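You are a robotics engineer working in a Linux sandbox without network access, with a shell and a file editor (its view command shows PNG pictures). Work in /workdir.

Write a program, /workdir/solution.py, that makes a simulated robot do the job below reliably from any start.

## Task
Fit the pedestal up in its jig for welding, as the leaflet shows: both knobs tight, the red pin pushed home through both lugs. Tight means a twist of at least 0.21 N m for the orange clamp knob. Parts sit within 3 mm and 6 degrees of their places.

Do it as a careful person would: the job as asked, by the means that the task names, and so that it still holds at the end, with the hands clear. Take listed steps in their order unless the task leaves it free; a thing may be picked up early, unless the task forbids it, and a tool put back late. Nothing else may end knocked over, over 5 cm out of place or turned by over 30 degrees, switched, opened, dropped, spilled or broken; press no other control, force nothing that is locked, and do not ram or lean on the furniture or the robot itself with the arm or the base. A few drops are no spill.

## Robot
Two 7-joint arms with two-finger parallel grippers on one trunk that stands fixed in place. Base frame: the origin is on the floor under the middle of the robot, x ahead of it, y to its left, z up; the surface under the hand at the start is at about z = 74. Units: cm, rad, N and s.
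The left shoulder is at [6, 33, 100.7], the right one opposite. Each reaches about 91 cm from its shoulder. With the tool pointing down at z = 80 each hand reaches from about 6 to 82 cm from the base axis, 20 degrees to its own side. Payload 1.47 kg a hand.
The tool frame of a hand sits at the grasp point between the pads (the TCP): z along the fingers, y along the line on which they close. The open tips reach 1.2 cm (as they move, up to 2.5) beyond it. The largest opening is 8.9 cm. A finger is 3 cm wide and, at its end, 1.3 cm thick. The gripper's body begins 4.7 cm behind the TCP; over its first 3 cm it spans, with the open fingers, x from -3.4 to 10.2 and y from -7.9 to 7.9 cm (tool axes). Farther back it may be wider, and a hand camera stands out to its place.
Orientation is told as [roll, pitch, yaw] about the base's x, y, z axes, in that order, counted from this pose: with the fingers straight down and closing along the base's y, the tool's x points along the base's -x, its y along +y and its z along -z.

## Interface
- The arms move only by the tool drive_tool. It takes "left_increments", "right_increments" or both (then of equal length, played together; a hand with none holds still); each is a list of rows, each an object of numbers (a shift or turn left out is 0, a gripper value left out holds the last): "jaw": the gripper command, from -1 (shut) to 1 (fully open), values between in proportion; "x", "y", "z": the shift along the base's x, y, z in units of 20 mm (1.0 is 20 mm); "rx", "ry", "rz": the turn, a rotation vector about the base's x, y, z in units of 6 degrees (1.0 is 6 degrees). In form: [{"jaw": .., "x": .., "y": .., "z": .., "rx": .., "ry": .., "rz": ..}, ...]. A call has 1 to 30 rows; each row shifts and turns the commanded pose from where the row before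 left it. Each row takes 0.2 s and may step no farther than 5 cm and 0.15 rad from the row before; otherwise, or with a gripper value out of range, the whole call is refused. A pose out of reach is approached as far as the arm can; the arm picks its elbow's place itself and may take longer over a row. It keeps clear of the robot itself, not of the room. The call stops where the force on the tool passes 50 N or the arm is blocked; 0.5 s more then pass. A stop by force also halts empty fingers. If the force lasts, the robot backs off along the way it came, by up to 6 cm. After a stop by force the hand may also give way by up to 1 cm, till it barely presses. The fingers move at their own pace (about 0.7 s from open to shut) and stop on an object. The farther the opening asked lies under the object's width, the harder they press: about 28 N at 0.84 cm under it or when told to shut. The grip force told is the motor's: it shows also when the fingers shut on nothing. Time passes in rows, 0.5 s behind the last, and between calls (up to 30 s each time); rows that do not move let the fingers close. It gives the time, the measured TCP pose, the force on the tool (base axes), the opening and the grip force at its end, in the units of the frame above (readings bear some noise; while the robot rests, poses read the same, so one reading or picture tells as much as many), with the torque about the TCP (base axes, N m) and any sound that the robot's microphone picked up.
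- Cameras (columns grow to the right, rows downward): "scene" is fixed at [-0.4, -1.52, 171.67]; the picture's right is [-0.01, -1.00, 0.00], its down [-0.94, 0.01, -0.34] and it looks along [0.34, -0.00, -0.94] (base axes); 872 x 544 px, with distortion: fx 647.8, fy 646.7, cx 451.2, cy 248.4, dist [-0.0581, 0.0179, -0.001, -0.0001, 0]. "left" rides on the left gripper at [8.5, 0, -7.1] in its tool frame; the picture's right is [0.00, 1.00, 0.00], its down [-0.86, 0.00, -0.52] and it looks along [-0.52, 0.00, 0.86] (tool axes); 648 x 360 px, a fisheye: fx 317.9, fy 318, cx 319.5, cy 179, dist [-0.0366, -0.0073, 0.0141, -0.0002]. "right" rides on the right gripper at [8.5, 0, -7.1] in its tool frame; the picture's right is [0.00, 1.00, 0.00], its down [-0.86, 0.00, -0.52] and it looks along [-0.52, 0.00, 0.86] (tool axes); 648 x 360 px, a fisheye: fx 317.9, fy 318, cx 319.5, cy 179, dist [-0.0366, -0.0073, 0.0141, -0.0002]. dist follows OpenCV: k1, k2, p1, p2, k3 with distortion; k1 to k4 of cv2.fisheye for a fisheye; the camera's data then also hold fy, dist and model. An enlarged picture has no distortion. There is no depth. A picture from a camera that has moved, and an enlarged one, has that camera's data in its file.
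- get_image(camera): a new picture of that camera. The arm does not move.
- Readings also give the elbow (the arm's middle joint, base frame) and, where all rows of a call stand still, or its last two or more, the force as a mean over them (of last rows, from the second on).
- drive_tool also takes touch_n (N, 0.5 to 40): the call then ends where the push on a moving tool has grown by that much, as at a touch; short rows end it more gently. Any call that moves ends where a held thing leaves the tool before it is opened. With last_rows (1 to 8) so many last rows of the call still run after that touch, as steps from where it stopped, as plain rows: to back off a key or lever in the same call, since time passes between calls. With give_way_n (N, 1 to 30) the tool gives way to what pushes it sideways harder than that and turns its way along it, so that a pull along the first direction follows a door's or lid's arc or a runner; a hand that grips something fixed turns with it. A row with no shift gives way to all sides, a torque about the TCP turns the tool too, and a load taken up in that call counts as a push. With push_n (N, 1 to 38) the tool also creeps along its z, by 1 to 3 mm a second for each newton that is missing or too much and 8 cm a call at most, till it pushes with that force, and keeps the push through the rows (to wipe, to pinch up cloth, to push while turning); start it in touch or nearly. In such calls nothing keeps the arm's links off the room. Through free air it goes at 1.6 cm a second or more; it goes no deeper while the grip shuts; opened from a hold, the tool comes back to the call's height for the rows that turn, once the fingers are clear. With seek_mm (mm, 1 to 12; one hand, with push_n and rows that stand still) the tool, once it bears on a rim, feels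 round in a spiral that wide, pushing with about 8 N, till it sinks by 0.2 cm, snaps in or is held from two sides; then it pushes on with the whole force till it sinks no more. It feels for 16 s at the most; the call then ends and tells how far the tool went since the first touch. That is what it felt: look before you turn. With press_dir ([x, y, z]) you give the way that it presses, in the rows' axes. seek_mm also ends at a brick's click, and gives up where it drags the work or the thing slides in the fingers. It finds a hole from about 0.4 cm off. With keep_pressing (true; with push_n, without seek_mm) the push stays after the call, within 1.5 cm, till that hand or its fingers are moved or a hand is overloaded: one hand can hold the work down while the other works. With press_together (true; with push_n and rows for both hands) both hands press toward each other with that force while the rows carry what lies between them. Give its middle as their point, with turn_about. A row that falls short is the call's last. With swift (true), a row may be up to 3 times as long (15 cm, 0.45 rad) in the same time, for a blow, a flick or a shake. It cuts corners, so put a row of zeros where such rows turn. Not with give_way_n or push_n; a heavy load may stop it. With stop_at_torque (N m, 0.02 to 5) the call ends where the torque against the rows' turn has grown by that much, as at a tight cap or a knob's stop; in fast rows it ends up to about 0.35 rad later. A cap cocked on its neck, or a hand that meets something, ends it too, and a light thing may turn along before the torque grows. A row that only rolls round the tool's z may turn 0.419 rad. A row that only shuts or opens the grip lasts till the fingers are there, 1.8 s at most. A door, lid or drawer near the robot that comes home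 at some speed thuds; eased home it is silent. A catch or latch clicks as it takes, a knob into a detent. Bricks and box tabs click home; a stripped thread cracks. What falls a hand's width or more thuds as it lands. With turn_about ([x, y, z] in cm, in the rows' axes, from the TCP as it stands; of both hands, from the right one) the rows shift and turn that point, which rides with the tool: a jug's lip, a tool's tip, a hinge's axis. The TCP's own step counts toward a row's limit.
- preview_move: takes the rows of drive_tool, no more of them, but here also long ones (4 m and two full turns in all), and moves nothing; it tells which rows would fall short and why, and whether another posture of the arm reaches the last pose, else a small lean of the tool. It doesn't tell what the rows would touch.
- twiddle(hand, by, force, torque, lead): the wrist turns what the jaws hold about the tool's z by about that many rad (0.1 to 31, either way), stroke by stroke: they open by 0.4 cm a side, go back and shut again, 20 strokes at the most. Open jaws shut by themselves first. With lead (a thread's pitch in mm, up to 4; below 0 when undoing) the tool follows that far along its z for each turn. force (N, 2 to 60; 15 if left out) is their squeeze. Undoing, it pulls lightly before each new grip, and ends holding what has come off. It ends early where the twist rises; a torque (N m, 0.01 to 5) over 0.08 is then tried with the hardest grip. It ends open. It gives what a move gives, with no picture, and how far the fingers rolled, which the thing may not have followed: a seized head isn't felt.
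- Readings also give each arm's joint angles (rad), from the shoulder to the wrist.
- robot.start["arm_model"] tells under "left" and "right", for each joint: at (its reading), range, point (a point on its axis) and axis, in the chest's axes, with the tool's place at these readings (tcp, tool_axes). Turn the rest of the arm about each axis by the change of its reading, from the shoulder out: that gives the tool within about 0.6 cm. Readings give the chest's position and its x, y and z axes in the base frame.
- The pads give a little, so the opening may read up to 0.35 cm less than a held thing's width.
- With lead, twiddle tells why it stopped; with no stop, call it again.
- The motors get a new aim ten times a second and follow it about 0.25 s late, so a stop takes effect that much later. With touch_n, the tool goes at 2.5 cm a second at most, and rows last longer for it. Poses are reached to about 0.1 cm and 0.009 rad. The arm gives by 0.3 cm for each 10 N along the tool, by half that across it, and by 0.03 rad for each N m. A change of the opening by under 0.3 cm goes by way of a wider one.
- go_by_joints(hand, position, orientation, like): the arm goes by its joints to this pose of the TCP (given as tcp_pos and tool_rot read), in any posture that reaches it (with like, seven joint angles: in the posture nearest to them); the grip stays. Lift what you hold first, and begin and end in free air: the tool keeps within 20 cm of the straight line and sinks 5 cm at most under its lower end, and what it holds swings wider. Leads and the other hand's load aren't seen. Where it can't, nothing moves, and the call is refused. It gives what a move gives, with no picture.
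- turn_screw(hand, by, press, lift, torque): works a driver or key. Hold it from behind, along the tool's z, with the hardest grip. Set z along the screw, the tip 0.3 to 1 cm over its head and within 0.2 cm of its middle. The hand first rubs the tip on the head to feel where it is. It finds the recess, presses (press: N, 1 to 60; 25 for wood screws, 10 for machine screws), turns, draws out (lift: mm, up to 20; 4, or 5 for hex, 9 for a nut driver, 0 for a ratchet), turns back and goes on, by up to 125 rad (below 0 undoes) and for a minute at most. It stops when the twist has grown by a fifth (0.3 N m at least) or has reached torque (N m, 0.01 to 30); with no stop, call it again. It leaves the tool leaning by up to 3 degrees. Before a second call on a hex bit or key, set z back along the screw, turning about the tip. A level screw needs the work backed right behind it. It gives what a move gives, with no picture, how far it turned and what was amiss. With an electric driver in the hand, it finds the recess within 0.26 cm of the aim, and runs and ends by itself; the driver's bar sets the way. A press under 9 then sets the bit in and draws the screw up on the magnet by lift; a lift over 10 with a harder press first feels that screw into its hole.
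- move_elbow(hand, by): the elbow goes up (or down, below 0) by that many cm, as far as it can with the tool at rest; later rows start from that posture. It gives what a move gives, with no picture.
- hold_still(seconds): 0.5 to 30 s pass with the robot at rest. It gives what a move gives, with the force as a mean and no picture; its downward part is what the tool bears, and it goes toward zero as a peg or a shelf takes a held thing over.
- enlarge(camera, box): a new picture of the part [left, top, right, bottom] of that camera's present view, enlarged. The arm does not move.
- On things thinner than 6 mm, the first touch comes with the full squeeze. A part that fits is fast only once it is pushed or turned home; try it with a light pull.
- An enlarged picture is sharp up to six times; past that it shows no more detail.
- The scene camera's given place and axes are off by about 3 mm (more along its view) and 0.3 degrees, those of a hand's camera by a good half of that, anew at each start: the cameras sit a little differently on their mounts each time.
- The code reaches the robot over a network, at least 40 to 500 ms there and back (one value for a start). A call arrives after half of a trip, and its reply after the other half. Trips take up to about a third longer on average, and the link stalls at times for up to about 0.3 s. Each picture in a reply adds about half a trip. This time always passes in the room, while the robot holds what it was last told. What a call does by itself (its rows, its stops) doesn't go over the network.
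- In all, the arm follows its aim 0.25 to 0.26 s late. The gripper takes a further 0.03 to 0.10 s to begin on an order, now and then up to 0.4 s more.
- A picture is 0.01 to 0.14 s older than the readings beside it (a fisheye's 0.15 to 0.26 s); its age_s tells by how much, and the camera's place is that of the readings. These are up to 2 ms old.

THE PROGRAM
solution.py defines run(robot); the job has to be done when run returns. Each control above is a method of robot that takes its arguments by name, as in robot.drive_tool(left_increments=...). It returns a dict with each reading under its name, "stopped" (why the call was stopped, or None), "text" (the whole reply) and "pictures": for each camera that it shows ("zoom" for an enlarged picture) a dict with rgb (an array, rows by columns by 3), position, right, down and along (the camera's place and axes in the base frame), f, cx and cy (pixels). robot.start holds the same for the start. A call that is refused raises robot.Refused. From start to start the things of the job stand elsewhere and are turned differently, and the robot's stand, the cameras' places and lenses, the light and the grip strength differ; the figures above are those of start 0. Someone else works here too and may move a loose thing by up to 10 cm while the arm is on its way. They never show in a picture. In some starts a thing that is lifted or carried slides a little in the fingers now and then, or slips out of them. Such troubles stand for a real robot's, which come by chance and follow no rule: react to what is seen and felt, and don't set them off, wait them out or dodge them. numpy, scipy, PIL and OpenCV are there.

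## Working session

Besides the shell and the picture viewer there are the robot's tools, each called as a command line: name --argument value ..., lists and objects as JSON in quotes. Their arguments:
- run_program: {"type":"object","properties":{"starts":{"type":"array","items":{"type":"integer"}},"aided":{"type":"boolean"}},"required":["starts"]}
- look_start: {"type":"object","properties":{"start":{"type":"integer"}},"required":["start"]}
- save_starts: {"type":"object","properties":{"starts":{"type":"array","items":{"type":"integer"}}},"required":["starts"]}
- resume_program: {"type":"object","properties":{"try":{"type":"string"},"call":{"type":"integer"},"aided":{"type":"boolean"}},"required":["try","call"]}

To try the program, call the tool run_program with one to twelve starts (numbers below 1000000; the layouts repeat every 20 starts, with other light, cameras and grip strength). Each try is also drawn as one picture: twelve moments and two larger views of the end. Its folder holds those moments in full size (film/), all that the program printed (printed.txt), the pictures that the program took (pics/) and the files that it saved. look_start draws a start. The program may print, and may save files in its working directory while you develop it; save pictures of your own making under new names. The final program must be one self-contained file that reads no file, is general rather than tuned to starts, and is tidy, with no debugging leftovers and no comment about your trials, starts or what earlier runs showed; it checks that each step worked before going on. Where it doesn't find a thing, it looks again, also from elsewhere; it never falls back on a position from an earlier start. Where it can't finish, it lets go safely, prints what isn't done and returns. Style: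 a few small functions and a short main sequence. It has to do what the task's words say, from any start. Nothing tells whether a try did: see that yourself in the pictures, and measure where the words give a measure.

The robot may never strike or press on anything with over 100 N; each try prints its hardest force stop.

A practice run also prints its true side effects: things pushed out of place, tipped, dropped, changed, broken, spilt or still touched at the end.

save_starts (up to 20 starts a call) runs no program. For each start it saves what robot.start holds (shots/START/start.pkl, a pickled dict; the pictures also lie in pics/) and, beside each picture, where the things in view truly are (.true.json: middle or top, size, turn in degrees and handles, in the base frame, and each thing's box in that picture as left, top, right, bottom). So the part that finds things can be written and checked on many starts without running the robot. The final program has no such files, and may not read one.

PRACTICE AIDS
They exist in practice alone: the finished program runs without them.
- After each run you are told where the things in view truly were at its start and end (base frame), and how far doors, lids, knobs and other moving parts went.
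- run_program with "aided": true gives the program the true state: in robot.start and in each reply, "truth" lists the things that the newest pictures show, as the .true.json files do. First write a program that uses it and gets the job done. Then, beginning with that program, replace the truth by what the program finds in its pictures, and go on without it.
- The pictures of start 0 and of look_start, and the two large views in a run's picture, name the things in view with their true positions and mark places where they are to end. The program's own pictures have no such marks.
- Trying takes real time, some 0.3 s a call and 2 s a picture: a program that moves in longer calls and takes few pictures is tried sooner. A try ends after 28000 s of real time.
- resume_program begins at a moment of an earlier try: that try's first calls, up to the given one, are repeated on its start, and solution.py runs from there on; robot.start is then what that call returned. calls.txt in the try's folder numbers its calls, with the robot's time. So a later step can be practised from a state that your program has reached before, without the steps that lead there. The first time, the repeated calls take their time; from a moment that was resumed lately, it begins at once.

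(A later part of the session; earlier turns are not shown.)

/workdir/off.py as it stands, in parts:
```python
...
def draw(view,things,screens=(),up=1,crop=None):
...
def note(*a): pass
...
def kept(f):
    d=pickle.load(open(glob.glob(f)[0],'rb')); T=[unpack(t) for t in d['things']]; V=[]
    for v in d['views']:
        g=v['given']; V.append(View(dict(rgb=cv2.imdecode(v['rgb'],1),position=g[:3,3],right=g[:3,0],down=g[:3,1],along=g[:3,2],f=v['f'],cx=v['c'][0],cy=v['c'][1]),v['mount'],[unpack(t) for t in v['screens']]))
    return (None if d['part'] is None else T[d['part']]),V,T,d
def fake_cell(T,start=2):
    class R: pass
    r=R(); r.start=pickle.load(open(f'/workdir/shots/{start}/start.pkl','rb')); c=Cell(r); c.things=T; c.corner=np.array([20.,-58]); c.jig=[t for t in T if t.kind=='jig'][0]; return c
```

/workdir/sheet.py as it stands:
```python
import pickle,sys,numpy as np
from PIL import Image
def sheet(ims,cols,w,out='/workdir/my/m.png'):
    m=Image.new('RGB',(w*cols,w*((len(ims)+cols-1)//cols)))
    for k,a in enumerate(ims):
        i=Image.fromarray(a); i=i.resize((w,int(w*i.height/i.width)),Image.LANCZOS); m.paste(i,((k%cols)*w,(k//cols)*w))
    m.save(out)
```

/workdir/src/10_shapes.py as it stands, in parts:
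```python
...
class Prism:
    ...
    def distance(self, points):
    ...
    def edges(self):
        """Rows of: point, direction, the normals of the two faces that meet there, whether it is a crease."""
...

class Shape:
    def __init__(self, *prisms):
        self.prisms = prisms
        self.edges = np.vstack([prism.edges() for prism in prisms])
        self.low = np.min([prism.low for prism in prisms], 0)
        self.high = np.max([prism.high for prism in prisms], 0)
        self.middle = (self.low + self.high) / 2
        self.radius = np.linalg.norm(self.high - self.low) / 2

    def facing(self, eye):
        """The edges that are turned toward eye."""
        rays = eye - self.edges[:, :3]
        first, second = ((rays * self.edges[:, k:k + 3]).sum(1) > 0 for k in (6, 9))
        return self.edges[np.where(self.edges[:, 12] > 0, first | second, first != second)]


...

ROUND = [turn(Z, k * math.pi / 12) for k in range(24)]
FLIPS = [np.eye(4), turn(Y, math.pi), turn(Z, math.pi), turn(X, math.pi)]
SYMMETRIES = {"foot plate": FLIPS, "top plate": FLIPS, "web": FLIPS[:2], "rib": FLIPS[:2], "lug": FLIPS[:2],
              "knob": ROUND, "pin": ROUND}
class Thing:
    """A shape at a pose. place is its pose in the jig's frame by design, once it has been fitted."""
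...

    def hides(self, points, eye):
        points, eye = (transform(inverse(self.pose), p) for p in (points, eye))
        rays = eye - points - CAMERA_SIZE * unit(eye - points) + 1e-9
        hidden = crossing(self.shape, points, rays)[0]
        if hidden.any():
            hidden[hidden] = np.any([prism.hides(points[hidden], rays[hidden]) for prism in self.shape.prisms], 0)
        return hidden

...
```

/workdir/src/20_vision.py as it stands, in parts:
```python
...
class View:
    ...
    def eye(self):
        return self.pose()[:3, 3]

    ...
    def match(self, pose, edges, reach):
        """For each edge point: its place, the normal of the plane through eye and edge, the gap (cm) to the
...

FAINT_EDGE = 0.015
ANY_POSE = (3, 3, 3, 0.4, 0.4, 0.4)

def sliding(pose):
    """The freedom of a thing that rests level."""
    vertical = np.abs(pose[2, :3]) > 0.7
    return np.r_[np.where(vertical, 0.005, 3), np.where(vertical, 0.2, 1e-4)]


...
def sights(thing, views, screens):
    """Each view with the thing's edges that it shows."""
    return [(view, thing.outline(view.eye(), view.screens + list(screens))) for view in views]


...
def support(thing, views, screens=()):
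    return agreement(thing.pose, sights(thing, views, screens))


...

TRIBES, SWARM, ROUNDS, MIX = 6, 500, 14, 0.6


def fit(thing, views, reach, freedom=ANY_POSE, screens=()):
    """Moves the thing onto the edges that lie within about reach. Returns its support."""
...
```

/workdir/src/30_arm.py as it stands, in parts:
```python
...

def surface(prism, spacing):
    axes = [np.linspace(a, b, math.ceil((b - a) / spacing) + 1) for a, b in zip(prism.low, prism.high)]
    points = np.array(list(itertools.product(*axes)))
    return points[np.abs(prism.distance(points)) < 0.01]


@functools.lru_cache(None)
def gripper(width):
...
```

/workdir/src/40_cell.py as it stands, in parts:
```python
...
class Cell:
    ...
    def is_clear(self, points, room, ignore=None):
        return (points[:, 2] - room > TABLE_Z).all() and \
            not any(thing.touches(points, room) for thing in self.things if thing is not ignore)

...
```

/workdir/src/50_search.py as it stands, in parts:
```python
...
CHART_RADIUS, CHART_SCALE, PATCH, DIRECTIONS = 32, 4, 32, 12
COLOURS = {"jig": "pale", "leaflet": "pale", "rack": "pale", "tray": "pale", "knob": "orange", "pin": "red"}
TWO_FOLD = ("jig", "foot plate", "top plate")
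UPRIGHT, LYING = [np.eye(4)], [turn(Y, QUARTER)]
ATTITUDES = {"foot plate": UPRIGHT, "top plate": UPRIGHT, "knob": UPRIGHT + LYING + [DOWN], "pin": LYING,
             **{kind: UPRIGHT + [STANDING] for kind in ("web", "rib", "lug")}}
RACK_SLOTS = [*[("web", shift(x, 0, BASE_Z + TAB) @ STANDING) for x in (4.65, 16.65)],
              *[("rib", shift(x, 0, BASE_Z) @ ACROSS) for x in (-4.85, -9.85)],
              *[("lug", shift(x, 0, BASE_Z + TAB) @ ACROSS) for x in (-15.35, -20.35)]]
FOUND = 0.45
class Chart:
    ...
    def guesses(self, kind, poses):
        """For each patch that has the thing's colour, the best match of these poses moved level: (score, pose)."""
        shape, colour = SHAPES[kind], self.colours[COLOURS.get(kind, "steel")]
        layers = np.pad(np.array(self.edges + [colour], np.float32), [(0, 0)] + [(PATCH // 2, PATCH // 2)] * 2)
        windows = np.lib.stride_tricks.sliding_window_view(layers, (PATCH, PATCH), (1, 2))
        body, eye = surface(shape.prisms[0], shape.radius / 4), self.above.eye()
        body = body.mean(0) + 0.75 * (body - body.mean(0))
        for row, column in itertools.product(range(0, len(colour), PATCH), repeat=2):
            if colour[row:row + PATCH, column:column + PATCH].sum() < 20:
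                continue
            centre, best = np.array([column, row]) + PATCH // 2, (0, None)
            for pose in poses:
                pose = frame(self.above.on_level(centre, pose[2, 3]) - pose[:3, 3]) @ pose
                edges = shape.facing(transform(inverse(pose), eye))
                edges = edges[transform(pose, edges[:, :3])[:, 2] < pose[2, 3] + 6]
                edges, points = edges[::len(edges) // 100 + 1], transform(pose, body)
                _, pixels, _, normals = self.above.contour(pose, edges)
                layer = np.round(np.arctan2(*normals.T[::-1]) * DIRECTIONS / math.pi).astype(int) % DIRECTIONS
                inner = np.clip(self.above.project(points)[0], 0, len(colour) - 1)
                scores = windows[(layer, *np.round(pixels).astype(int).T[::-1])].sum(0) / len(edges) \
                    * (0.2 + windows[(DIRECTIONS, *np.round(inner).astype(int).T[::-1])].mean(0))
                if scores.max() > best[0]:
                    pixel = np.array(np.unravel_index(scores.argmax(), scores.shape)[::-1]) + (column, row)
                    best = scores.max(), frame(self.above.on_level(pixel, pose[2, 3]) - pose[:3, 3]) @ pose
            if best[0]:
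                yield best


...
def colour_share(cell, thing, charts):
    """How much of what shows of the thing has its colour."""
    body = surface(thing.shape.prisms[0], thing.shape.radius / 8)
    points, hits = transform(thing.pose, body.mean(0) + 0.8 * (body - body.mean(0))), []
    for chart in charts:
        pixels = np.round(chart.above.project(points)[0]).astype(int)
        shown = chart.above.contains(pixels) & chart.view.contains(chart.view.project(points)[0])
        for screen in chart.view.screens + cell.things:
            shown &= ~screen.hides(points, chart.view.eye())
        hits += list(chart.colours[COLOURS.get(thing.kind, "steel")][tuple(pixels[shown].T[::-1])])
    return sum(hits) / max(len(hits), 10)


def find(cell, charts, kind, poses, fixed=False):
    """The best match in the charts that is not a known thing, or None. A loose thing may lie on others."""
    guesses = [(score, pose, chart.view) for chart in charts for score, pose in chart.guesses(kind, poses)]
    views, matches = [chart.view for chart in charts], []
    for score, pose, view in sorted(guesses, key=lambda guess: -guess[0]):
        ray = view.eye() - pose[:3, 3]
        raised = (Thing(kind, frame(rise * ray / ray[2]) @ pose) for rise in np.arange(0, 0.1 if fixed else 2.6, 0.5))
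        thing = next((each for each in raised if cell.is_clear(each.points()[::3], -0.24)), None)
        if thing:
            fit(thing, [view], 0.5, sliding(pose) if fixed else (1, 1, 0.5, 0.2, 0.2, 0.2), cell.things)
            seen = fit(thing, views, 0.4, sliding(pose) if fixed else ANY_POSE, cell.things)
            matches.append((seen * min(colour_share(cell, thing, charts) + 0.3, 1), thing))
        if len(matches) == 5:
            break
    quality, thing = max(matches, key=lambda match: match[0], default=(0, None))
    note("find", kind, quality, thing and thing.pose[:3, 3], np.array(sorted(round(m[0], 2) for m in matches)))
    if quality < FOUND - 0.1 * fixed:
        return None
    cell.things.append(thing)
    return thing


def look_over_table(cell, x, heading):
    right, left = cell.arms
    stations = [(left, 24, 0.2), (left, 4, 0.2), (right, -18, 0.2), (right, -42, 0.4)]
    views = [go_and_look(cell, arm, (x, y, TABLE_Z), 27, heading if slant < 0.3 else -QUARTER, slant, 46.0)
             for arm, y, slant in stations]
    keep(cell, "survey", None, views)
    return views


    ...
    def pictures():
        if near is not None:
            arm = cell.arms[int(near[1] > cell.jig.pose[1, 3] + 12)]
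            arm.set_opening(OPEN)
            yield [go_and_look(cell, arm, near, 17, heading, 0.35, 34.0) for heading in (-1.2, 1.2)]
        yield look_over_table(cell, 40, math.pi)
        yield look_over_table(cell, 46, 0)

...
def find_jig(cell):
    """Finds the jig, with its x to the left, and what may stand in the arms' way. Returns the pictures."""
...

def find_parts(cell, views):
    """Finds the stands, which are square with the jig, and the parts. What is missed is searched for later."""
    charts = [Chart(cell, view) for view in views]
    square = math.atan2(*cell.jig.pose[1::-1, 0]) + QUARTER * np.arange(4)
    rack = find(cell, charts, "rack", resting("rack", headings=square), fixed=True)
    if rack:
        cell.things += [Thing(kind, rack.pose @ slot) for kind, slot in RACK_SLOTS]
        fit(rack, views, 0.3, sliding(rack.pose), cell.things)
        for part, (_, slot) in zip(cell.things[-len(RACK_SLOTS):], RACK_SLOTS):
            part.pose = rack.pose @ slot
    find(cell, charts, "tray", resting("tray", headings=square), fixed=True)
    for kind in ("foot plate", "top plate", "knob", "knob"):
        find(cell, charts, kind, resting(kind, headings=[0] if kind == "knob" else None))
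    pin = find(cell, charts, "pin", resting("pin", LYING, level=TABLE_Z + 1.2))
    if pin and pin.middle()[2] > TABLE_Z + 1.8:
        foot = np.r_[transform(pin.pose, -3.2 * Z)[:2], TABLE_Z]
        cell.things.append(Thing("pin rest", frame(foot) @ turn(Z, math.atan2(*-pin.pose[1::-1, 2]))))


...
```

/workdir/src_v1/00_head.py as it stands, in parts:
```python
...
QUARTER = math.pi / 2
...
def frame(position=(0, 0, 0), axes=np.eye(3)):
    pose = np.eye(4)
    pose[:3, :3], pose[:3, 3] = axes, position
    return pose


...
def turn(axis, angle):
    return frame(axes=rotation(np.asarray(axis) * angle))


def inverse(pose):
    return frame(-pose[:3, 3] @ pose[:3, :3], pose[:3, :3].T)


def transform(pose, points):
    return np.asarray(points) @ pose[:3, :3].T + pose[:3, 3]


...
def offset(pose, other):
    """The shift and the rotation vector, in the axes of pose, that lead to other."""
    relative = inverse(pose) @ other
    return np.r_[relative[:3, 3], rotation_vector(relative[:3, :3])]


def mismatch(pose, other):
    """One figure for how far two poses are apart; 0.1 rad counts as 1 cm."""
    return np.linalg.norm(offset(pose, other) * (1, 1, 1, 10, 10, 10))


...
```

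```bash
cd /workdir && cat > t19.py <<'E'
import off,sys
from off import *
for f in sorted(glob.glob('runs/019_start5/k*held*')+glob.glob('runs/019_start0/k*held*')[::3]):
    p,V,T,d=kept(f); hand=V[-1].given@inverse(fake_cell(T).arms[0].camera); axes=np.abs((inverse(p.pose)@hand)[:3,:3]); b=p.pose; o=['%.2f'%support(p,V,T)]
    for r in (.3,.8):
        p.pose=b; s=fit(p,V,r,np.r_[axes@(2*r,.05,2*r),axes@(.05,r,.02)],T); o+=['%.2f'%s,offset(b,p.pose).round(2)]
    print(f[5:-4],*o,flush=True)
E
timeout 300 python3 t19.py; cat > t10.py <<'E'
import off,sys
from off import *
off.note=lambda *a: print('%.0f'%time.process_time(),*[round(float(x),2) if isinstance(x,(float,np.floating)) else x for x in a])
def test(run,show=True):
    p,V,T,d=kept(f'runs/{run}*/k001*'); _,W,_,_=kept(f'runs/{run}*/k*_jig*')
    cell=fake_cell([Thing('jig',np.eye(4))]); off.look_over_table=lambda *a:V
    L=glob.glob(f'runs/{run}*/k*leaflet*')
    if L: off.go_and_look=lambda *a:kept(L[0])[1][0]
    else: off.find_leaflet=lambda c:None
    find_jig(cell); print(cell.corner)
    for v,w in zip(V,(W[-1],W[-1],W[0],W[0])): v.mount=w.mount
    find_parts(cell,V)
    contact([draw(v,cell.things,cell.things) for v in V],2,648)
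test(sys.argv[1])
E
timeout 270 python3 t10.py 021_start4
```

```text
019_start0/k006_held_foot 0.69 0.72 [ 0.07  0.01 -0.03 -0.   -0.   -0.  ] 0.72 [ 0.07  0.01 -0.02 -0.   -0.   -0.  ]
019_start0/k011_held_knob 0.73 0.77 [-0.01  0.02 -0.01 -0.01  0.01 -0.  ] 0.77 [-0.01  0.03 -0.02 -0.    0.01 -0.  ]
019_start0/k015_held_knob 0.78 0.79 [-0.01  0.01  0.   -0.    0.01  0.  ] 0.79 [-0.01  0.01  0.01  0.    0.    0.  ]
019_start0/k019_held_web 0.73 0.75 [-0.01  0.01  0.03 -0.01  0.   -0.  ] 0.75 [-0.   -0.    0.05 -0.01  0.    0.  ]
019_start0/k020_held_web 0.76 0.76 [-0.  0.  0. -0. -0. -0.] 0.76 [-0.01  0.    0.   -0.   -0.   -0.  ]
019_start0/k021_held_web 0.79 0.79 [-0.01  0.    0.01 -0.    0.    0.  ] 0.79 [-0.01  0.    0.01 -0.    0.    0.  ]
019_start0/k024_held_web 0.79 0.80 [ 0.    0.02 -0.01 -0.   -0.   -0.  ] 0.79 [-0.    0.02 -0.02 -0.   -0.   -0.  ]
019_start0/k032_held_web 0.86 0.86 [ 0.  0. -0.  0. -0.  0.] 0.86 [ 0.  0. -0. -0. -0.  0.]
019_start0/k052_held_rib 0.79 0.80 [ 0.01  0.01  0.01  0.   -0.01  0.  ] 0.80 [ 0.01  0.02  0.02 -0.   -0.01  0.  ]
019_start5/k006_held_foot 0.61 0.63 [-0.   -0.03 -0.04  0.02  0.    0.  ] 0.63 [-0.   -0.03 -0.05  0.02  0.    0.  ]
019_start5/k010_held_knob 0.73 0.75 [ 0.01 -0.   -0.01  0.    0.   -0.  ] 0.76 [ 0.01 -0.   -0.01  0.    0.01 -0.  ]
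019_start5/k014_held_knob 0.77 0.73 [-0.15 -0.01  0.11  0.01 -0.01 -0.  ] 0.73 [-0.15 -0.01  0.11  0.01 -0.01  0.  ]
019_start5/k015_held_knob 0.76 0.78 [-0.08 -0.01  0.07  0.    0.   -0.  ] 0.78 [-0.08 -0.01  0.07  0.    0.   -0.  ]
019_start5/k019_held_web 0.76 0.76 [ 0. -0. -0.  0.  0.  0.] 0.76 [ 0. -0.  0.  0.  0.  0.]
019_start5/k020_held_web 0.72 0.73 [-0.    0.01 -0.01 -0.   -0.   -0.  ] 0.72 [-0.    0.   -0.01  0.   -0.   -0.  ]
019_start5/k024_held_web 0.80 0.80 [ 0. -0.  0. -0.  0.  0.] 0.80 [ 0.01 -0.01  0.   -0.    0.    0.  ]
019_start5/k028_held_rib 0.72 0.72 [ 0.    0.    0.   -0.    0.    0.01] 0.72 [ 0.   -0.02  0.02  0.    0.01  0.01]
019_start5/k032_held_rib 0.73 0.74 [-0.01  0.01  0.   -0.    0.    0.01] 0.74 [-0.01  0.02 -0.01 -0.    0.01  0.01]
019_start5/k036_held_top 0.80 0.80 [-0.01  0.    0.01 -0.    0.   -0.  ] 0.80 [-0.01  0.01  0.01  0.    0.   -0.  ]
019_start5/k040_held_lug 0.89 0.90 [-0.01  0.   -0.   -0.   -0.    0.  ] 0.90 [-0.01  0.01 -0.01 -0.   -0.    0.  ]
019_start5/k044_held_lug 0.90 0.90 [-0.01  0.   -0.01  0.   -0.   -0.  ] 0.90 [-0.01  0.   -0.01  0.   -0.   -0.  ]
019_start5/k048_held_pin 0.45 0.63 [ 0.06 -0.03 -0.04 -0.01 -0.19 -0.  ] 0.64 [ 0.05 -0.03 -0.07 -0.01 -0.17 -0.  ]
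019_start5/k049_held_pin 0.62 0.63 [ 0.02  0.01  0.01 -0.    0.01  0.  ] 0.63 [ 0.02  0.02  0.01 -0.    0.01  0.  ]
22 find jig 0.51 [ 46.905 -12.788  76.36 ] [0.29 0.51 0.51 0.51 0.51]
24 leaflet 0.19 [ 81.98  -14.491  87.25 ] -97.16
24 clutter [62.  38.5 74. ] [68.  44.5 74. ]
24 clutter [64. 29. 74.] [71.  36.5 74. ]
[ 30. -57.]
39 find rack 0.56 [62.416 -7.931 74.   ] [0.32 0.45 0.45 0.45 0.56]
48 find tray 0.41 [46.361 11.545 74.   ] [0.15 0.19 0.28 0.41 0.41]
59 find foot plate 0.79 [39.468 12.621 75.361] [0.35 0.35 0.79 0.79 0.79]
71 find top plate 0.82 [39.563 11.897 75.127] [0.71 0.74 0.74 0.74 0.82]
79 find knob 0.79 [ 49.306 -27.8    73.914] [0.79 0.79 0.79 0.79 0.79]
87 find knob 0.79 [38.286 -1.944 74.054] [0.23 0.24 0.79 0.79 0.79]
96 find pin 0.6 [ 50.377 -38.971  76.267] [0.41 0.45 0.59 0.6 ]
```

```bash
cd /workdir && python3 - <<'E'
p='/workdir/src/20_vision.py'; s=open(p).read()
s=s.replace("\n\nTRIBES, SWARM, ROUNDS, MIX = 6, 500, 14, 0.6\n","").replace("ROUNDS","14").replace("MIX *","0.6 *")
s=s.replace("FAINT_EDGE = 0.015\n","FAINT_EDGE, TRIBES, SWARM = 0.015, 6, 500\n")
open(p,'w').write(s)

p='/workdir/src/10_shapes.py'; s=open(p).read()
s=s.replace('''    def hides(self, points, eye):
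        points, eye =''','''    def distance_to(self, pose):
        """How far it is from this pose, or from one that looks the same."""
        return min(mismatch(self.pose @ symmetry, pose) for symmetry in SYMMETRIES.get(self.kind, UPRIGHT))

    def hides(self, points, eye):
        points, eye =''')
s=s.replace('''ROUND = [''','''UPRIGHT, LYING = [np.eye(4)], [turn(Y, QUARTER)]
ROUND = [''')
s=s.replace('''    def facing(self, eye):''','''    def core(self, share, count=4):
        """Points inside the first prism: its surface, shrunk to this share."""
        points = surface(self.prisms[0], self.radius / count)
        return points.mean(0) + share * (points - points.mean(0))

    def facing(self, eye):''')
sf='''def surface(prism, spacing):
    axes = [np.linspace(a, b, math.ceil((b - a) / spacing) + 1) for a, b in zip(prism.low, prism.high)]
    points = np.array(list(itertools.product(*axes)))
    return points[np.abs(prism.distance(points)) < 0.01]


'''
s=s.replace("class Shape:",sf+"class Shape:")
open(p,'w').write(s)
p='/workdir/src/30_arm.py'; s=open(p).read(); assert sf in s; open(p,'w').write(s.replace(sf,''))

p='/workdir/src/50_search.py'; s=open(p).read()
s=s.replace('''UPRIGHT, LYING = [np.eye(4)], [turn(Y, QUARTER)]
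''','').replace('"leaflet": "pale", ','')
s=s.replace('''        body, eye = surface(shape.prisms[0], shape.radius / 4), self.above.eye()
        body = body.mean(0) + 0.75 * (body - body.mean(0))
''','''        body, eye = shape.core(0.75), self.above.eye()
''').replace('''                edges = edges[transform(pose, edges[:, :3])[:, 2] < pose[2, 3] + 6]
''','')
s=s.replace('''    body = surface(thing.shape.prisms[0], thing.shape.radius / 8)
    points, hits = transform(thing.pose, body.mean(0) + 0.8 * (body - body.mean(0))), []
''','''    points, hits = transform(thing.pose, thing.shape.core(0.8, 8)), []
''')
a=s.index('def find(cell'); b=s.index('def look_over_table')
s=s[:a]+'''def quality(cell, thing, charts):
    """How well the pictures bear the thing out: by its edges and its colour, unless known things hide or fill it."""
    views = [chart.view for chart in charts]
    shown, whole = (sum(len(edges) for _, edges in sights(thing, views, screens)) for screens in (cell.things, ()))
    free = cell.is_clear(transform(thing.pose, thing.shape.core(0.5)), -0.1)
    return free * support(thing, views, cell.things) * min(colour_share(cell, thing, charts) + 0.3, 1) \\
        * min(1.6 * shown / max(whole, 1), 1)


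def find(cell, charts, kind, poses, fixed=False):
    """The best match in the charts that is not a known thing, or None. A loose thing may lie on others."""
    guesses = [(score, pose, chart.view) for chart in charts for score, pose in chart.guesses(kind, poses)]
    matches = []
    for _, pose, view in sorted(guesses, key=lambda guess: -guess[0]):
        ray = view.eye() - pose[:3, 3]
        raised = (Thing(kind, frame(rise * ray / ray[2]) @ pose) for rise in np.arange(0, 0.1 if fixed else 2.6, 0.5))
        thing = next((each for each in raised if cell.is_clear(each.points()[::3], -0.24)), None)
        if thing and all(known.distance_to(thing.pose) > 1.5 for score, known in matches if score > FOUND):
            fit(thing, [chart.view for chart in charts], 0.7, sliding(pose) if fixed else ANY_POSE, cell.things)
            matches.append((quality(cell, thing, charts), thing))
        if len(matches) == 5:
            break
    score, thing = max(matches, key=lambda match: match[0], default=(0, None))
    note("find", kind, score, thing and thing.pose[:3, 3], thing and thing.pose[2, :3], np.array(sorted(round(m[0], 2) for m in matches)))
    if score < FOUND - 0.1 * fixed:
        return None
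    cell.things.append(thing)
    return thing


'''+s[b:]
s=s.replace('''        cell.things += [Thing(kind, rack.pose @ slot) for kind, slot in RACK_SLOTS]
        fit(rack, views, 0.3, sliding(rack.pose), cell.things)
        for part, (_, slot) in zip(cell.things[-len(RACK_SLOTS):], RACK_SLOTS):
            part.pose = rack.pose @ slot
''','''        fill_rack(cell, rack, views)
''')
s=s.replace('''def find_parts(''','''def fill_rack(cell, rack, views):
    """Stands the parts in the rack, which way round it agrees best with the pictures."""
    options = []
    for flip in FLIPS[::2]:
        parts = [Thing(kind, rack.pose @ flip @ slot) for kind, slot in RACK_SLOTS]
        turned = Thing("rack", rack.pose @ flip)
        fit(turned, views, 0.3, sliding(rack.pose), parts)
        parts = [Thing(kind, turned.pose @ slot) for kind, slot in RACK_SLOTS]
        options.append((sum(support(part, views, parts + [turned]) for part in parts), turned.pose, parts))
    note("rack", [option[0] for option in options])
    _, rack.pose, parts = max(options, key=lambda option: option[0])
    cell.things += parts


def find_parts(''')
open(p,'w').write(s)
E
for r in 021_start4 021_start8; do timeout 270 python3 t10.py $r > my/$r.txt & done; wait; cat my/021_start[48].txt
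```

```text
21 find jig 0.51 [ 46.901 -12.788  76.36 ] [ 0. -0.  1.] [0.2  0.23 0.28 0.29 0.51]
23 leaflet 0.19 [ 81.976 -14.491  87.25 ] -97.16
24 clutter [62.  38.5 74. ] [68.  44.5 74. ]
24 clutter [64. 29. 74.] [71.  36.5 74. ]
[ 30. -57.]
35 find rack 0.56 [62.417 -7.931 74.   ] [-0.  0.  1.] [0.32 0.37 0.38 0.45 0.56]
39 rack [np.float64(3.6004423971565807), np.float64(0.5938398789917241)]
44 find tray 0.41 [46.349 11.548 74.   ] [-0. -0.  1.] [0.   0.19 0.28 0.41 0.41]
56 find foot plate 0.79 [39.502 12.645 75.639] [0.017 0.009 1.   ] [0.   0.31 0.31 0.34 0.79]
68 find top plate 0.75 [53.379 17.022 75.509] [-0.112  0.238  0.965] [0.   0.   0.74 0.74 0.75]
74 find knob 0.79 [ 49.308 -27.812  73.906] [0.009 0.034 0.999] [0.13 0.21 0.76 0.79 0.79]
79 find knob 0.79 [38.275 -1.968 73.969] [0.042 0.011 0.999] [0.   0.13 0.21 0.76 0.79]
82 find pin 0.63 [ 50.38  -38.972  76.266] [-0.962 -0.273 -0.011] [0.4  0.41 0.63]
15 find jig 0.74 [36.779 -2.917 76.36 ] [0. 0. 1.] [0.16 0.18 0.19 0.36 0.74]
17 leaflet 0.19 [72.429 -3.917 87.25 ] -90.0
17 clutter [52. 41. 74.] [58.  44.5 74. ]
[ 20. -48.]
27 find rack 0.6 [52.391  2.025 74.   ] [0. 0. 1.] [0.37 0.38 0.47 0.5  0.6 ]
29 rack [np.float64(2.7802556012885282), np.float64(0.5128771103214204)]
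34 find tray 0.69 [36.422 21.593 74.   ] [-0. -0.  1.] [0.   0.   0.35 0.69 0.69]
43 find foot plate 0.0 [25.183  0.638 74.046] [-0.001  0.017  1.   ] [0. 0. 0. 0. 0.]
52 find top plate 0.72 [44.764 24.229 75.314] [0.027 0.274 0.961] [0.   0.   0.   0.   0.72]
57 find knob 0.78 [ 36.363 -38.379  73.817] [0.016 0.027 1.   ] [0.2  0.23 0.74 0.74 0.78]
61 find knob 0.74 [ 29.707 -29.995  73.812] [0.024 0.01  1.   ] [0.   0.2  0.23 0.74 0.74]
64 find pin 0.59 [ 40.336 -29.005  76.197] [-0.997  0.068 -0.026] [0.12 0.33 0.59]
```

```bash
cd /workdir && ls && wc -l src/*.py && cat src/00_head.py src/10_shapes.py
```

```text
__pycache__
build.py
dev.py
e_go.py
e_pin.py
e_survey.py
exp1.py
geo.py
hooks.py
kin.py
mont.py
my
n.sh
off.py
pics
rect.py
runs
sheet.py
shots
show.py
solution.py
src
src_v1
start0
t1.py
t10.py
t11.py
t12.py
t13.py
t14.py
t15.py
t16.py
t17.py
t18.py
t19.py
t2.py
t3.py
t4.py
t5.py
t6.py
t7.py
t8.py
t9.py
  110 src/00_head.py
  215 src/10_shapes.py
  201 src/20_vision.py
  168 src/30_arm.py
  153 src/40_cell.py
  257 src/50_search.py
   79 src/60_grips.py
  126 src/65_pick.py
  203 src/70_job.py
 1512 total
"""Fits the pivot pedestal up in its jig. Lengths are in cm, angles in rad, poses are 4x4 matrices."""
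import contextlib
import functools
import itertools
import math
from collections import namedtuple

import cv2
import numpy as np

cv2.setNumThreads(1)

HANDS = ("left", "right")
OTHER = {"left": "right", "right": "left"}
X, Y, Z = np.eye(3)
QUARTER = math.pi / 2
TABLE_Z = 74.0
CAMERA_SIZE = 4.0


class Trouble(Exception):
    """A step did not work."""


class Lost(Trouble):
    """A part is not where it was taken to be."""

    def __init__(self, part, message):
        super().__init__(message)
        self.part = part


# ---------------------------------------------------------------- poses

def rotation(vector):
    return cv2.Rodrigues(np.asarray(vector, float))[0]


def rotation_vector(matrix):
    half = np.array([matrix[2, 1] - matrix[1, 2], matrix[0, 2] - matrix[2, 0], matrix[1, 0] - matrix[0, 1]]) / 2
    sine, cosine = np.linalg.norm(half), (np.trace(matrix) - 1) / 2
    if cosine < -0.99:
        return cv2.Rodrigues(np.ascontiguousarray(matrix))[0].ravel()
    return half * math.atan2(sine, cosine) / max(sine, 1e-12)


def frame(position=(0, 0, 0), axes=np.eye(3)):
    pose = np.eye(4)
    pose[:3, :3], pose[:3, 3] = axes, position
    return pose


def shift(x=0.0, y=0.0, z=0.0):
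    return frame((x, y, z))


def turn(axis, angle):
    return frame(axes=rotation(np.asarray(axis) * angle))


def inverse(pose):
    return frame(-pose[:3, 3] @ pose[:3, :3], pose[:3, :3].T)


def transform(pose, points):
    return np.asarray(points) @ pose[:3, :3].T + pose[:3, 3]


def twist(step):
    """The pose for a shift and a rotation vector."""
    return frame(step[:3], rotation(step[3:]))


def offset(pose, other):
    """The shift and the rotation vector, in the axes of pose, that lead to other."""
    relative = inverse(pose) @ other
    return np.r_[relative[:3, 3], rotation_vector(relative[:3, :3])]


def mismatch(pose, other):
    """One figure for how far two poses are apart; 0.1 rad counts as 1 cm."""
    return np.linalg.norm(offset(pose, other) * (1, 1, 1, 10, 10, 10))


def unit(vector):
    return vector / np.maximum(np.linalg.norm(vector, axis=-1, keepdims=True), 1e-9)


def angle_between(a, b):
    return math.acos(np.clip(unit(a) @ unit(b), -1, 1))


def tipping(a, b):
    """The least rotation that takes direction a to direction b."""
    return rotation(unit(np.cross(a, b) + 1e-9) * angle_between(a, b))


DOWN = turn(Y, math.pi)


def tool_pose(position, angles):
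    roll, pitch, yaw = angles
    return frame(position) @ turn(Z, yaw) @ turn(Y, pitch) @ turn(X, roll) @ DOWN


def tool_angles(pose):
    m = (pose @ DOWN)[:3, :3]
    return [math.atan2(m[2, 1], m[2, 2]), math.asin(np.clip(-m[2, 0], -1, 1)), math.atan2(m[1, 0], m[0, 0])]


# ---------------------------------------------------------------- shapes

def rectangle(length, width, x=0.0, y=0.0, corner=0.0):
    signs = np.array([(1, 1), (-1, 1), (-1, -1), (1, -1)])
    centres = signs * (length / 2 - corner, width / 2 - corner) + (x, y)
    if not corner:
        return centres
    return np.vstack([arc(corner, k * QUARTER, (k + 1) * QUARTER, 5) + c for k, c in enumerate(centres)])


def arc(radius, begin, end, count):
    angles = np.linspace(begin, end, count)
    return radius * np.c_[np.cos(angles), np.sin(angles)]


def circle(diameter, x=0.0, y=0.0):
    return arc(diameter / 2, 0, 2 * math.pi, 25)[:-1] + (x, y)


def mirrored(half):
    """A closed outline from its right half, given from the bottom to the top."""
    half = np.asarray(half, float)
    return np.vstack([half, half[::-1] * (-1, 1)])


def crossing(box, points, rays):
    """Which rays cross the box, and at what share of their length they enter and leave it."""
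    a, b = (box.low - points) / rays, (box.high - points) / rays
    enter, leave = np.maximum(np.minimum(a, b).max(1), 0), np.minimum(np.maximum(a, b).min(1), 1)
    return enter < leave, enter, leave


class Prism:
    """An outline with holes, drawn out along z. Knows its edges and the distance to any point."""

    def __init__(self, outline, low, high, holes=(), rims=(True, True), spacing=0.25):
        self.loops = [np.asarray(outline, float)] + [np.asarray(hole, float)[::-1] for hole in holes]
        self.low = np.r_[self.loops[0].min(0), low]
        self.high = np.r_[self.loops[0].max(0), high]
        self.rims, self.spacing = rims, spacing
        self.field = None if len(outline) == 4 and not holes else self.distance_field()

    def distance_field(self, scale=40):
        size = np.ceil((self.high - self.low)[:2] * scale).astype(int) + 3
        mask = np.zeros(size[::-1], np.uint8)
        cv2.fillPoly(mask, [np.round((loop - self.low[:2]) * scale + 1).astype(np.int32) for loop in self.loops], 1)
        outside, inside = (cv2.distanceTransform(m, cv2.DIST_L2, 3) for m in (1 - mask, mask))
        return (outside - inside + mask) / scale, scale

    def distance(self, points):
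        beyond = np.maximum(self.low - points, points - self.high)
        if self.field is not None:
            field, scale = self.field
            nearest = np.clip(points[..., :2], self.low[:2], self.high[:2])
            cell = np.round((nearest - self.low[:2]) * scale + 1).astype(int)
            flat = field[cell[..., 1], cell[..., 0]] + np.linalg.norm(points[..., :2] - nearest, axis=-1)
            beyond = np.stack([flat, beyond[..., 2]], -1)
        return np.linalg.norm(np.maximum(beyond, 0), axis=-1) + np.minimum(beyond.max(-1), 0)

    def hides(self, points, rays):
        hidden, enter, leave = crossing(self, points, rays)
        if hidden.any():
            along = enter[hidden, None] + (leave - enter)[hidden, None] * np.linspace(0.06, 0.94, 9)
            inside = self.distance(points[hidden, None] + rays[hidden, None] * along[..., None]) < -0.02
            hidden[hidden] = inside.any(1)
        return hidden

    def edges(self):
        """Rows of: point, direction, the normals of the two faces that meet there, whether it is a crease."""
        rows = []
        for loop in self.loops:
            sides = np.c_[np.roll(loop, -1, 0) - loop, np.zeros(len(loop))]
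            lengths = np.linalg.norm(sides, axis=1)
            normals, starts = np.cross(unit(sides), Z), np.cumsum(lengths) - lengths
            for s in np.arange(self.spacing / 2, lengths.sum(), self.spacing):
                k = np.searchsorted(starts, s) - 1
                point = loop[k] + sides[k, :2] * (s - starts[k]) / lengths[k]
                for used, z, face in zip(self.rims, (self.low[2], self.high[2]), (-Z, Z)):
                    if used:
                        rows.append(np.r_[point, z, unit(sides[k]), face, normals[k], 1])
            for k, point in enumerate(loop if self.rims[0] else ()):
                for z in np.arange(self.low[2] + self.spacing, self.high[2] - self.spacing / 2, self.spacing):
                    rows.append(np.r_[point, z, Z, normals[k - 1], normals[k], 0])
        return np.reshape(rows, (-1, 13))


def block(low, high):
    (x0, y0, z0), (x1, y1, z1) = low, high
    return Prism(rectangle(x1 - x0, y1 - y0, (x0 + x1) / 2, (y0 + y1) / 2), z0, z1, rims=(False, False))


def surface(prism, spacing):
    axes = [np.linspace(a, b, math.ceil((b - a) / spacing) + 1) for a, b in zip(prism.low, prism.high)]
    points = np.array(list(itertools.product(*axes)))
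    return points[np.abs(prism.distance(points)) < 0.01]


class Shape:
    def __init__(self, *prisms):
        self.prisms = prisms
        self.edges = np.vstack([prism.edges() for prism in prisms])
        self.low = np.min([prism.low for prism in prisms], 0)
        self.high = np.max([prism.high for prism in prisms], 0)
        self.middle = (self.low + self.high) / 2
        self.radius = np.linalg.norm(self.high - self.low) / 2

    def core(self, share, count=4):
        """Points inside the first prism: its surface, shrunk to this share."""
        points = surface(self.prisms[0], self.radius / count)
        return points.mean(0) + share * (points - points.mean(0))

    def facing(self, eye):
        """The edges that are turned toward eye."""
        rays = eye - self.edges[:, :3]
        first, second = ((rays * self.edges[:, k:k + 3]).sum(1) > 0 for k in (6, 9))
        return self.edges[np.where(self.edges[:, 12] > 0, first | second, first != second)]


def sheet(outline, thickness, holes=()):
    return Shape(Prism(outline, -thickness / 2, thickness / 2, holes, spacing=0.2))


def slab(length, width, top, x=0.0, y=0.0, bottom=0.0):
    return Prism(rectangle(length, width, x, y), bottom, top, rims=TOP_RIM)


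def bolt(x, y, level):
    return Prism(circle(0.84, x, y), level, level + 0.18, rims=TOP_RIM)


BOTH = (-1, 1)
TOP_RIM = (False, True)
STUD_X, WEB_Y, RIB_X, LUG_X = 8.0, 1.4, 3.42, 2.3
PLATE, WEB_HEIGHT, TAB, EYE_HEIGHT, STUD_HEIGHT, PIN_LENGTH = 0.6, 5.0, 0.55, 2.55, 2.3, 6.35
PAD_Z, BASE_Z, PITCH_MM = 2.36, 0.4, 1.5
LEAFLET_TOP = np.array([14.8, 26.5])
STANDING = turn(X, QUARTER)
ACROSS = turn(Z, QUARTER) @ STANDING

# Sheets lie in their xy plane, with y up once they stand. The knob's and the pin's z points to the head.
# A thing is told by the colour of its first prism.
SHAPES = {
    "foot plate": sheet(rectangle(19.13, 5.74, corner=0.45), PLATE,
                        [rectangle(4.05, 0.63, y=s * WEB_Y) for s in BOTH] + [circle(1.12, s * STUD_X) for s in BOTH]),
    "top plate": sheet(rectangle(9.93, 5.74, corner=0.25), PLATE,
                       [rectangle(2.55, 0.63, y=s * WEB_Y) for s in BOTH]
                       + [rectangle(0.73, 2.12, x=s * LUG_X) for s in BOTH]),
    "web": sheet(mirrored([(1.81, -TAB), (1.96, -0.4), (1.96, 0), (4.8, 0), (4.8, 5), (3.9, 5), (3.75, 4.85),
                           (3.75, 2.45), (3.09, 2.45), (3.09, 4.85), (2.94, 5), (1.2, 5), (1.2, 5.4), (1.05, 5.55)]), 0.5),
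    "rib": sheet(mirrored([(0.92, 0), (1.07, 0.15), (1.07, 2.55), (1.73, 2.55), (1.73, 0.15), (1.88, 0),
                           (2.9, 0), (2.9, 5)]), 0.5),
    "lug": sheet(mirrored(np.vstack([[(0.85, -TAB), (1, -0.4), (1, 0), (2.16, 0), (2.16, 0.7)],
                                     arc(1.66, 0.25, 1.44, 6) + (0, EYE_HEIGHT)])), 0.6, [circle(1.8, y=EYE_HEIGHT)]),
    "knob": Shape(Prism(circle(3.16), 1.6, 3.2, spacing=0.15), Prism(circle(2.0), 0, 1.6, spacing=0.15)),
    "pin": Shape(Prism(circle(2.36), 0, 2.3, spacing=0.15), Prism(circle(1.58), 0.2 - PIN_LENGTH, 0, spacing=0.15)),
    "jig": Shape(slab(22.87, 10.86, -1.03, bottom=-PAD_Z),
                 *[Prism(rectangle(4.37, 4.8, s * STUD_X), -1.03, 0, rims=TOP_RIM, spacing=0.15) for s in BOTH],
                 *[Prism(circle(0.82, s * STUD_X), 0, STUD_HEIGHT - 0.04, rims=TOP_RIM, spacing=0.15) for s in BOTH],
                 *[bolt(s * 10.4, t * 4.4, -1.03) for s in BOTH for t in BOTH]),
    "tray": Shape(slab(17, 15, BASE_Z), *[slab(0.8, 14.4, 1.4, s * 3.9) for s in BOTH],
                  *[bolt(s * 7.7, 0, BASE_Z) for s in BOTH]),
    "rack": Shape(slab(46.5, 7.2, BASE_Z), *[bolt(s * 22.45, s * 2.75, BASE_Z) for s in BOTH],
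                  *[slab(9.2, 0.5, 1.7, x, s * 0.58) for x in (4.65, 16.65) for s in BOTH],
                  *[slab(0.5, length, 1.7, x + s * 0.6) for s in BOTH
                    for x, length in ((-4.85, 5.8), (-9.85, 5.8), (-15.35, 4.4), (-20.35, 4.4))]),
    "pin rest": Shape(slab(7.5, 3.9, BASE_Z), *[slab(0.8, 2.6, 2.4, x) for x in (-2.8, 1.7)]),
    "leaflet": Shape(Prism([(0, 0), (19.3, 0), LEAFLET_TOP], -21, 21, spacing=0.5)),
}


UPRIGHT, LYING = [np.eye(4)], [turn(Y, QUARTER)]
ROUND = [turn(Z, k * math.pi / 12) for k in range(24)]
FLIPS = [np.eye(4), turn(Y, math.pi), turn(Z, math.pi), turn(X, math.pi)]
SYMMETRIES = {"foot plate": FLIPS, "top plate": FLIPS, "web": FLIPS[:2], "rib": FLIPS[:2], "lug": FLIPS[:2],
              "knob": ROUND, "pin": ROUND}


class Thing:
    """A shape at a pose. place is its pose in the jig's frame by design, once it has been fitted."""

    def __init__(self, kind, pose, shape=None):
        self.kind, self.pose, self.shape = kind, pose, shape or SHAPES[kind]
        self.place = None

    def middle(self):
        return transform(self.pose, self.shape.middle)

    def touches(self, points, room=0.0):
        """Whether any of the points is nearer than its room."""
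        local, room = transform(inverse(self.pose), points), np.broadcast_to(room, len(points))
        near = np.maximum(self.shape.low - local, local - self.shape.high).max(1) < room
        return near.any() and any((prism.distance(local[near]) < room[near]).any() for prism in self.shape.prisms)

    def points(self):
        return transform(self.pose, self.shape.edges[:, :3])

    def distance_to(self, pose):
        """How far it is from this pose, or from one that looks the same."""
        return min(mismatch(self.pose @ symmetry, pose) for symmetry in SYMMETRIES.get(self.kind, UPRIGHT))

    def hides(self, points, eye):
        points, eye = (transform(inverse(self.pose), p) for p in (points, eye))
        rays = eye - points - CAMERA_SIZE * unit(eye - points) + 1e-9
        hidden = crossing(self.shape, points, rays)[0]
        if hidden.any():
            hidden[hidden] = np.any([prism.hides(points[hidden], rays[hidden]) for prism in self.shape.prisms], 0)
        return hidden

    def outline(self, eye, screens=()):
        """The shape's edges that show from eye."""
        edges = self.shape.facing(transform(inverse(self.pose), eye))
        for thing in {self, *screens}:
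            edges = edges[~thing.hides(transform(self.pose, edges[:, :3]), eye)]
        return edges
```

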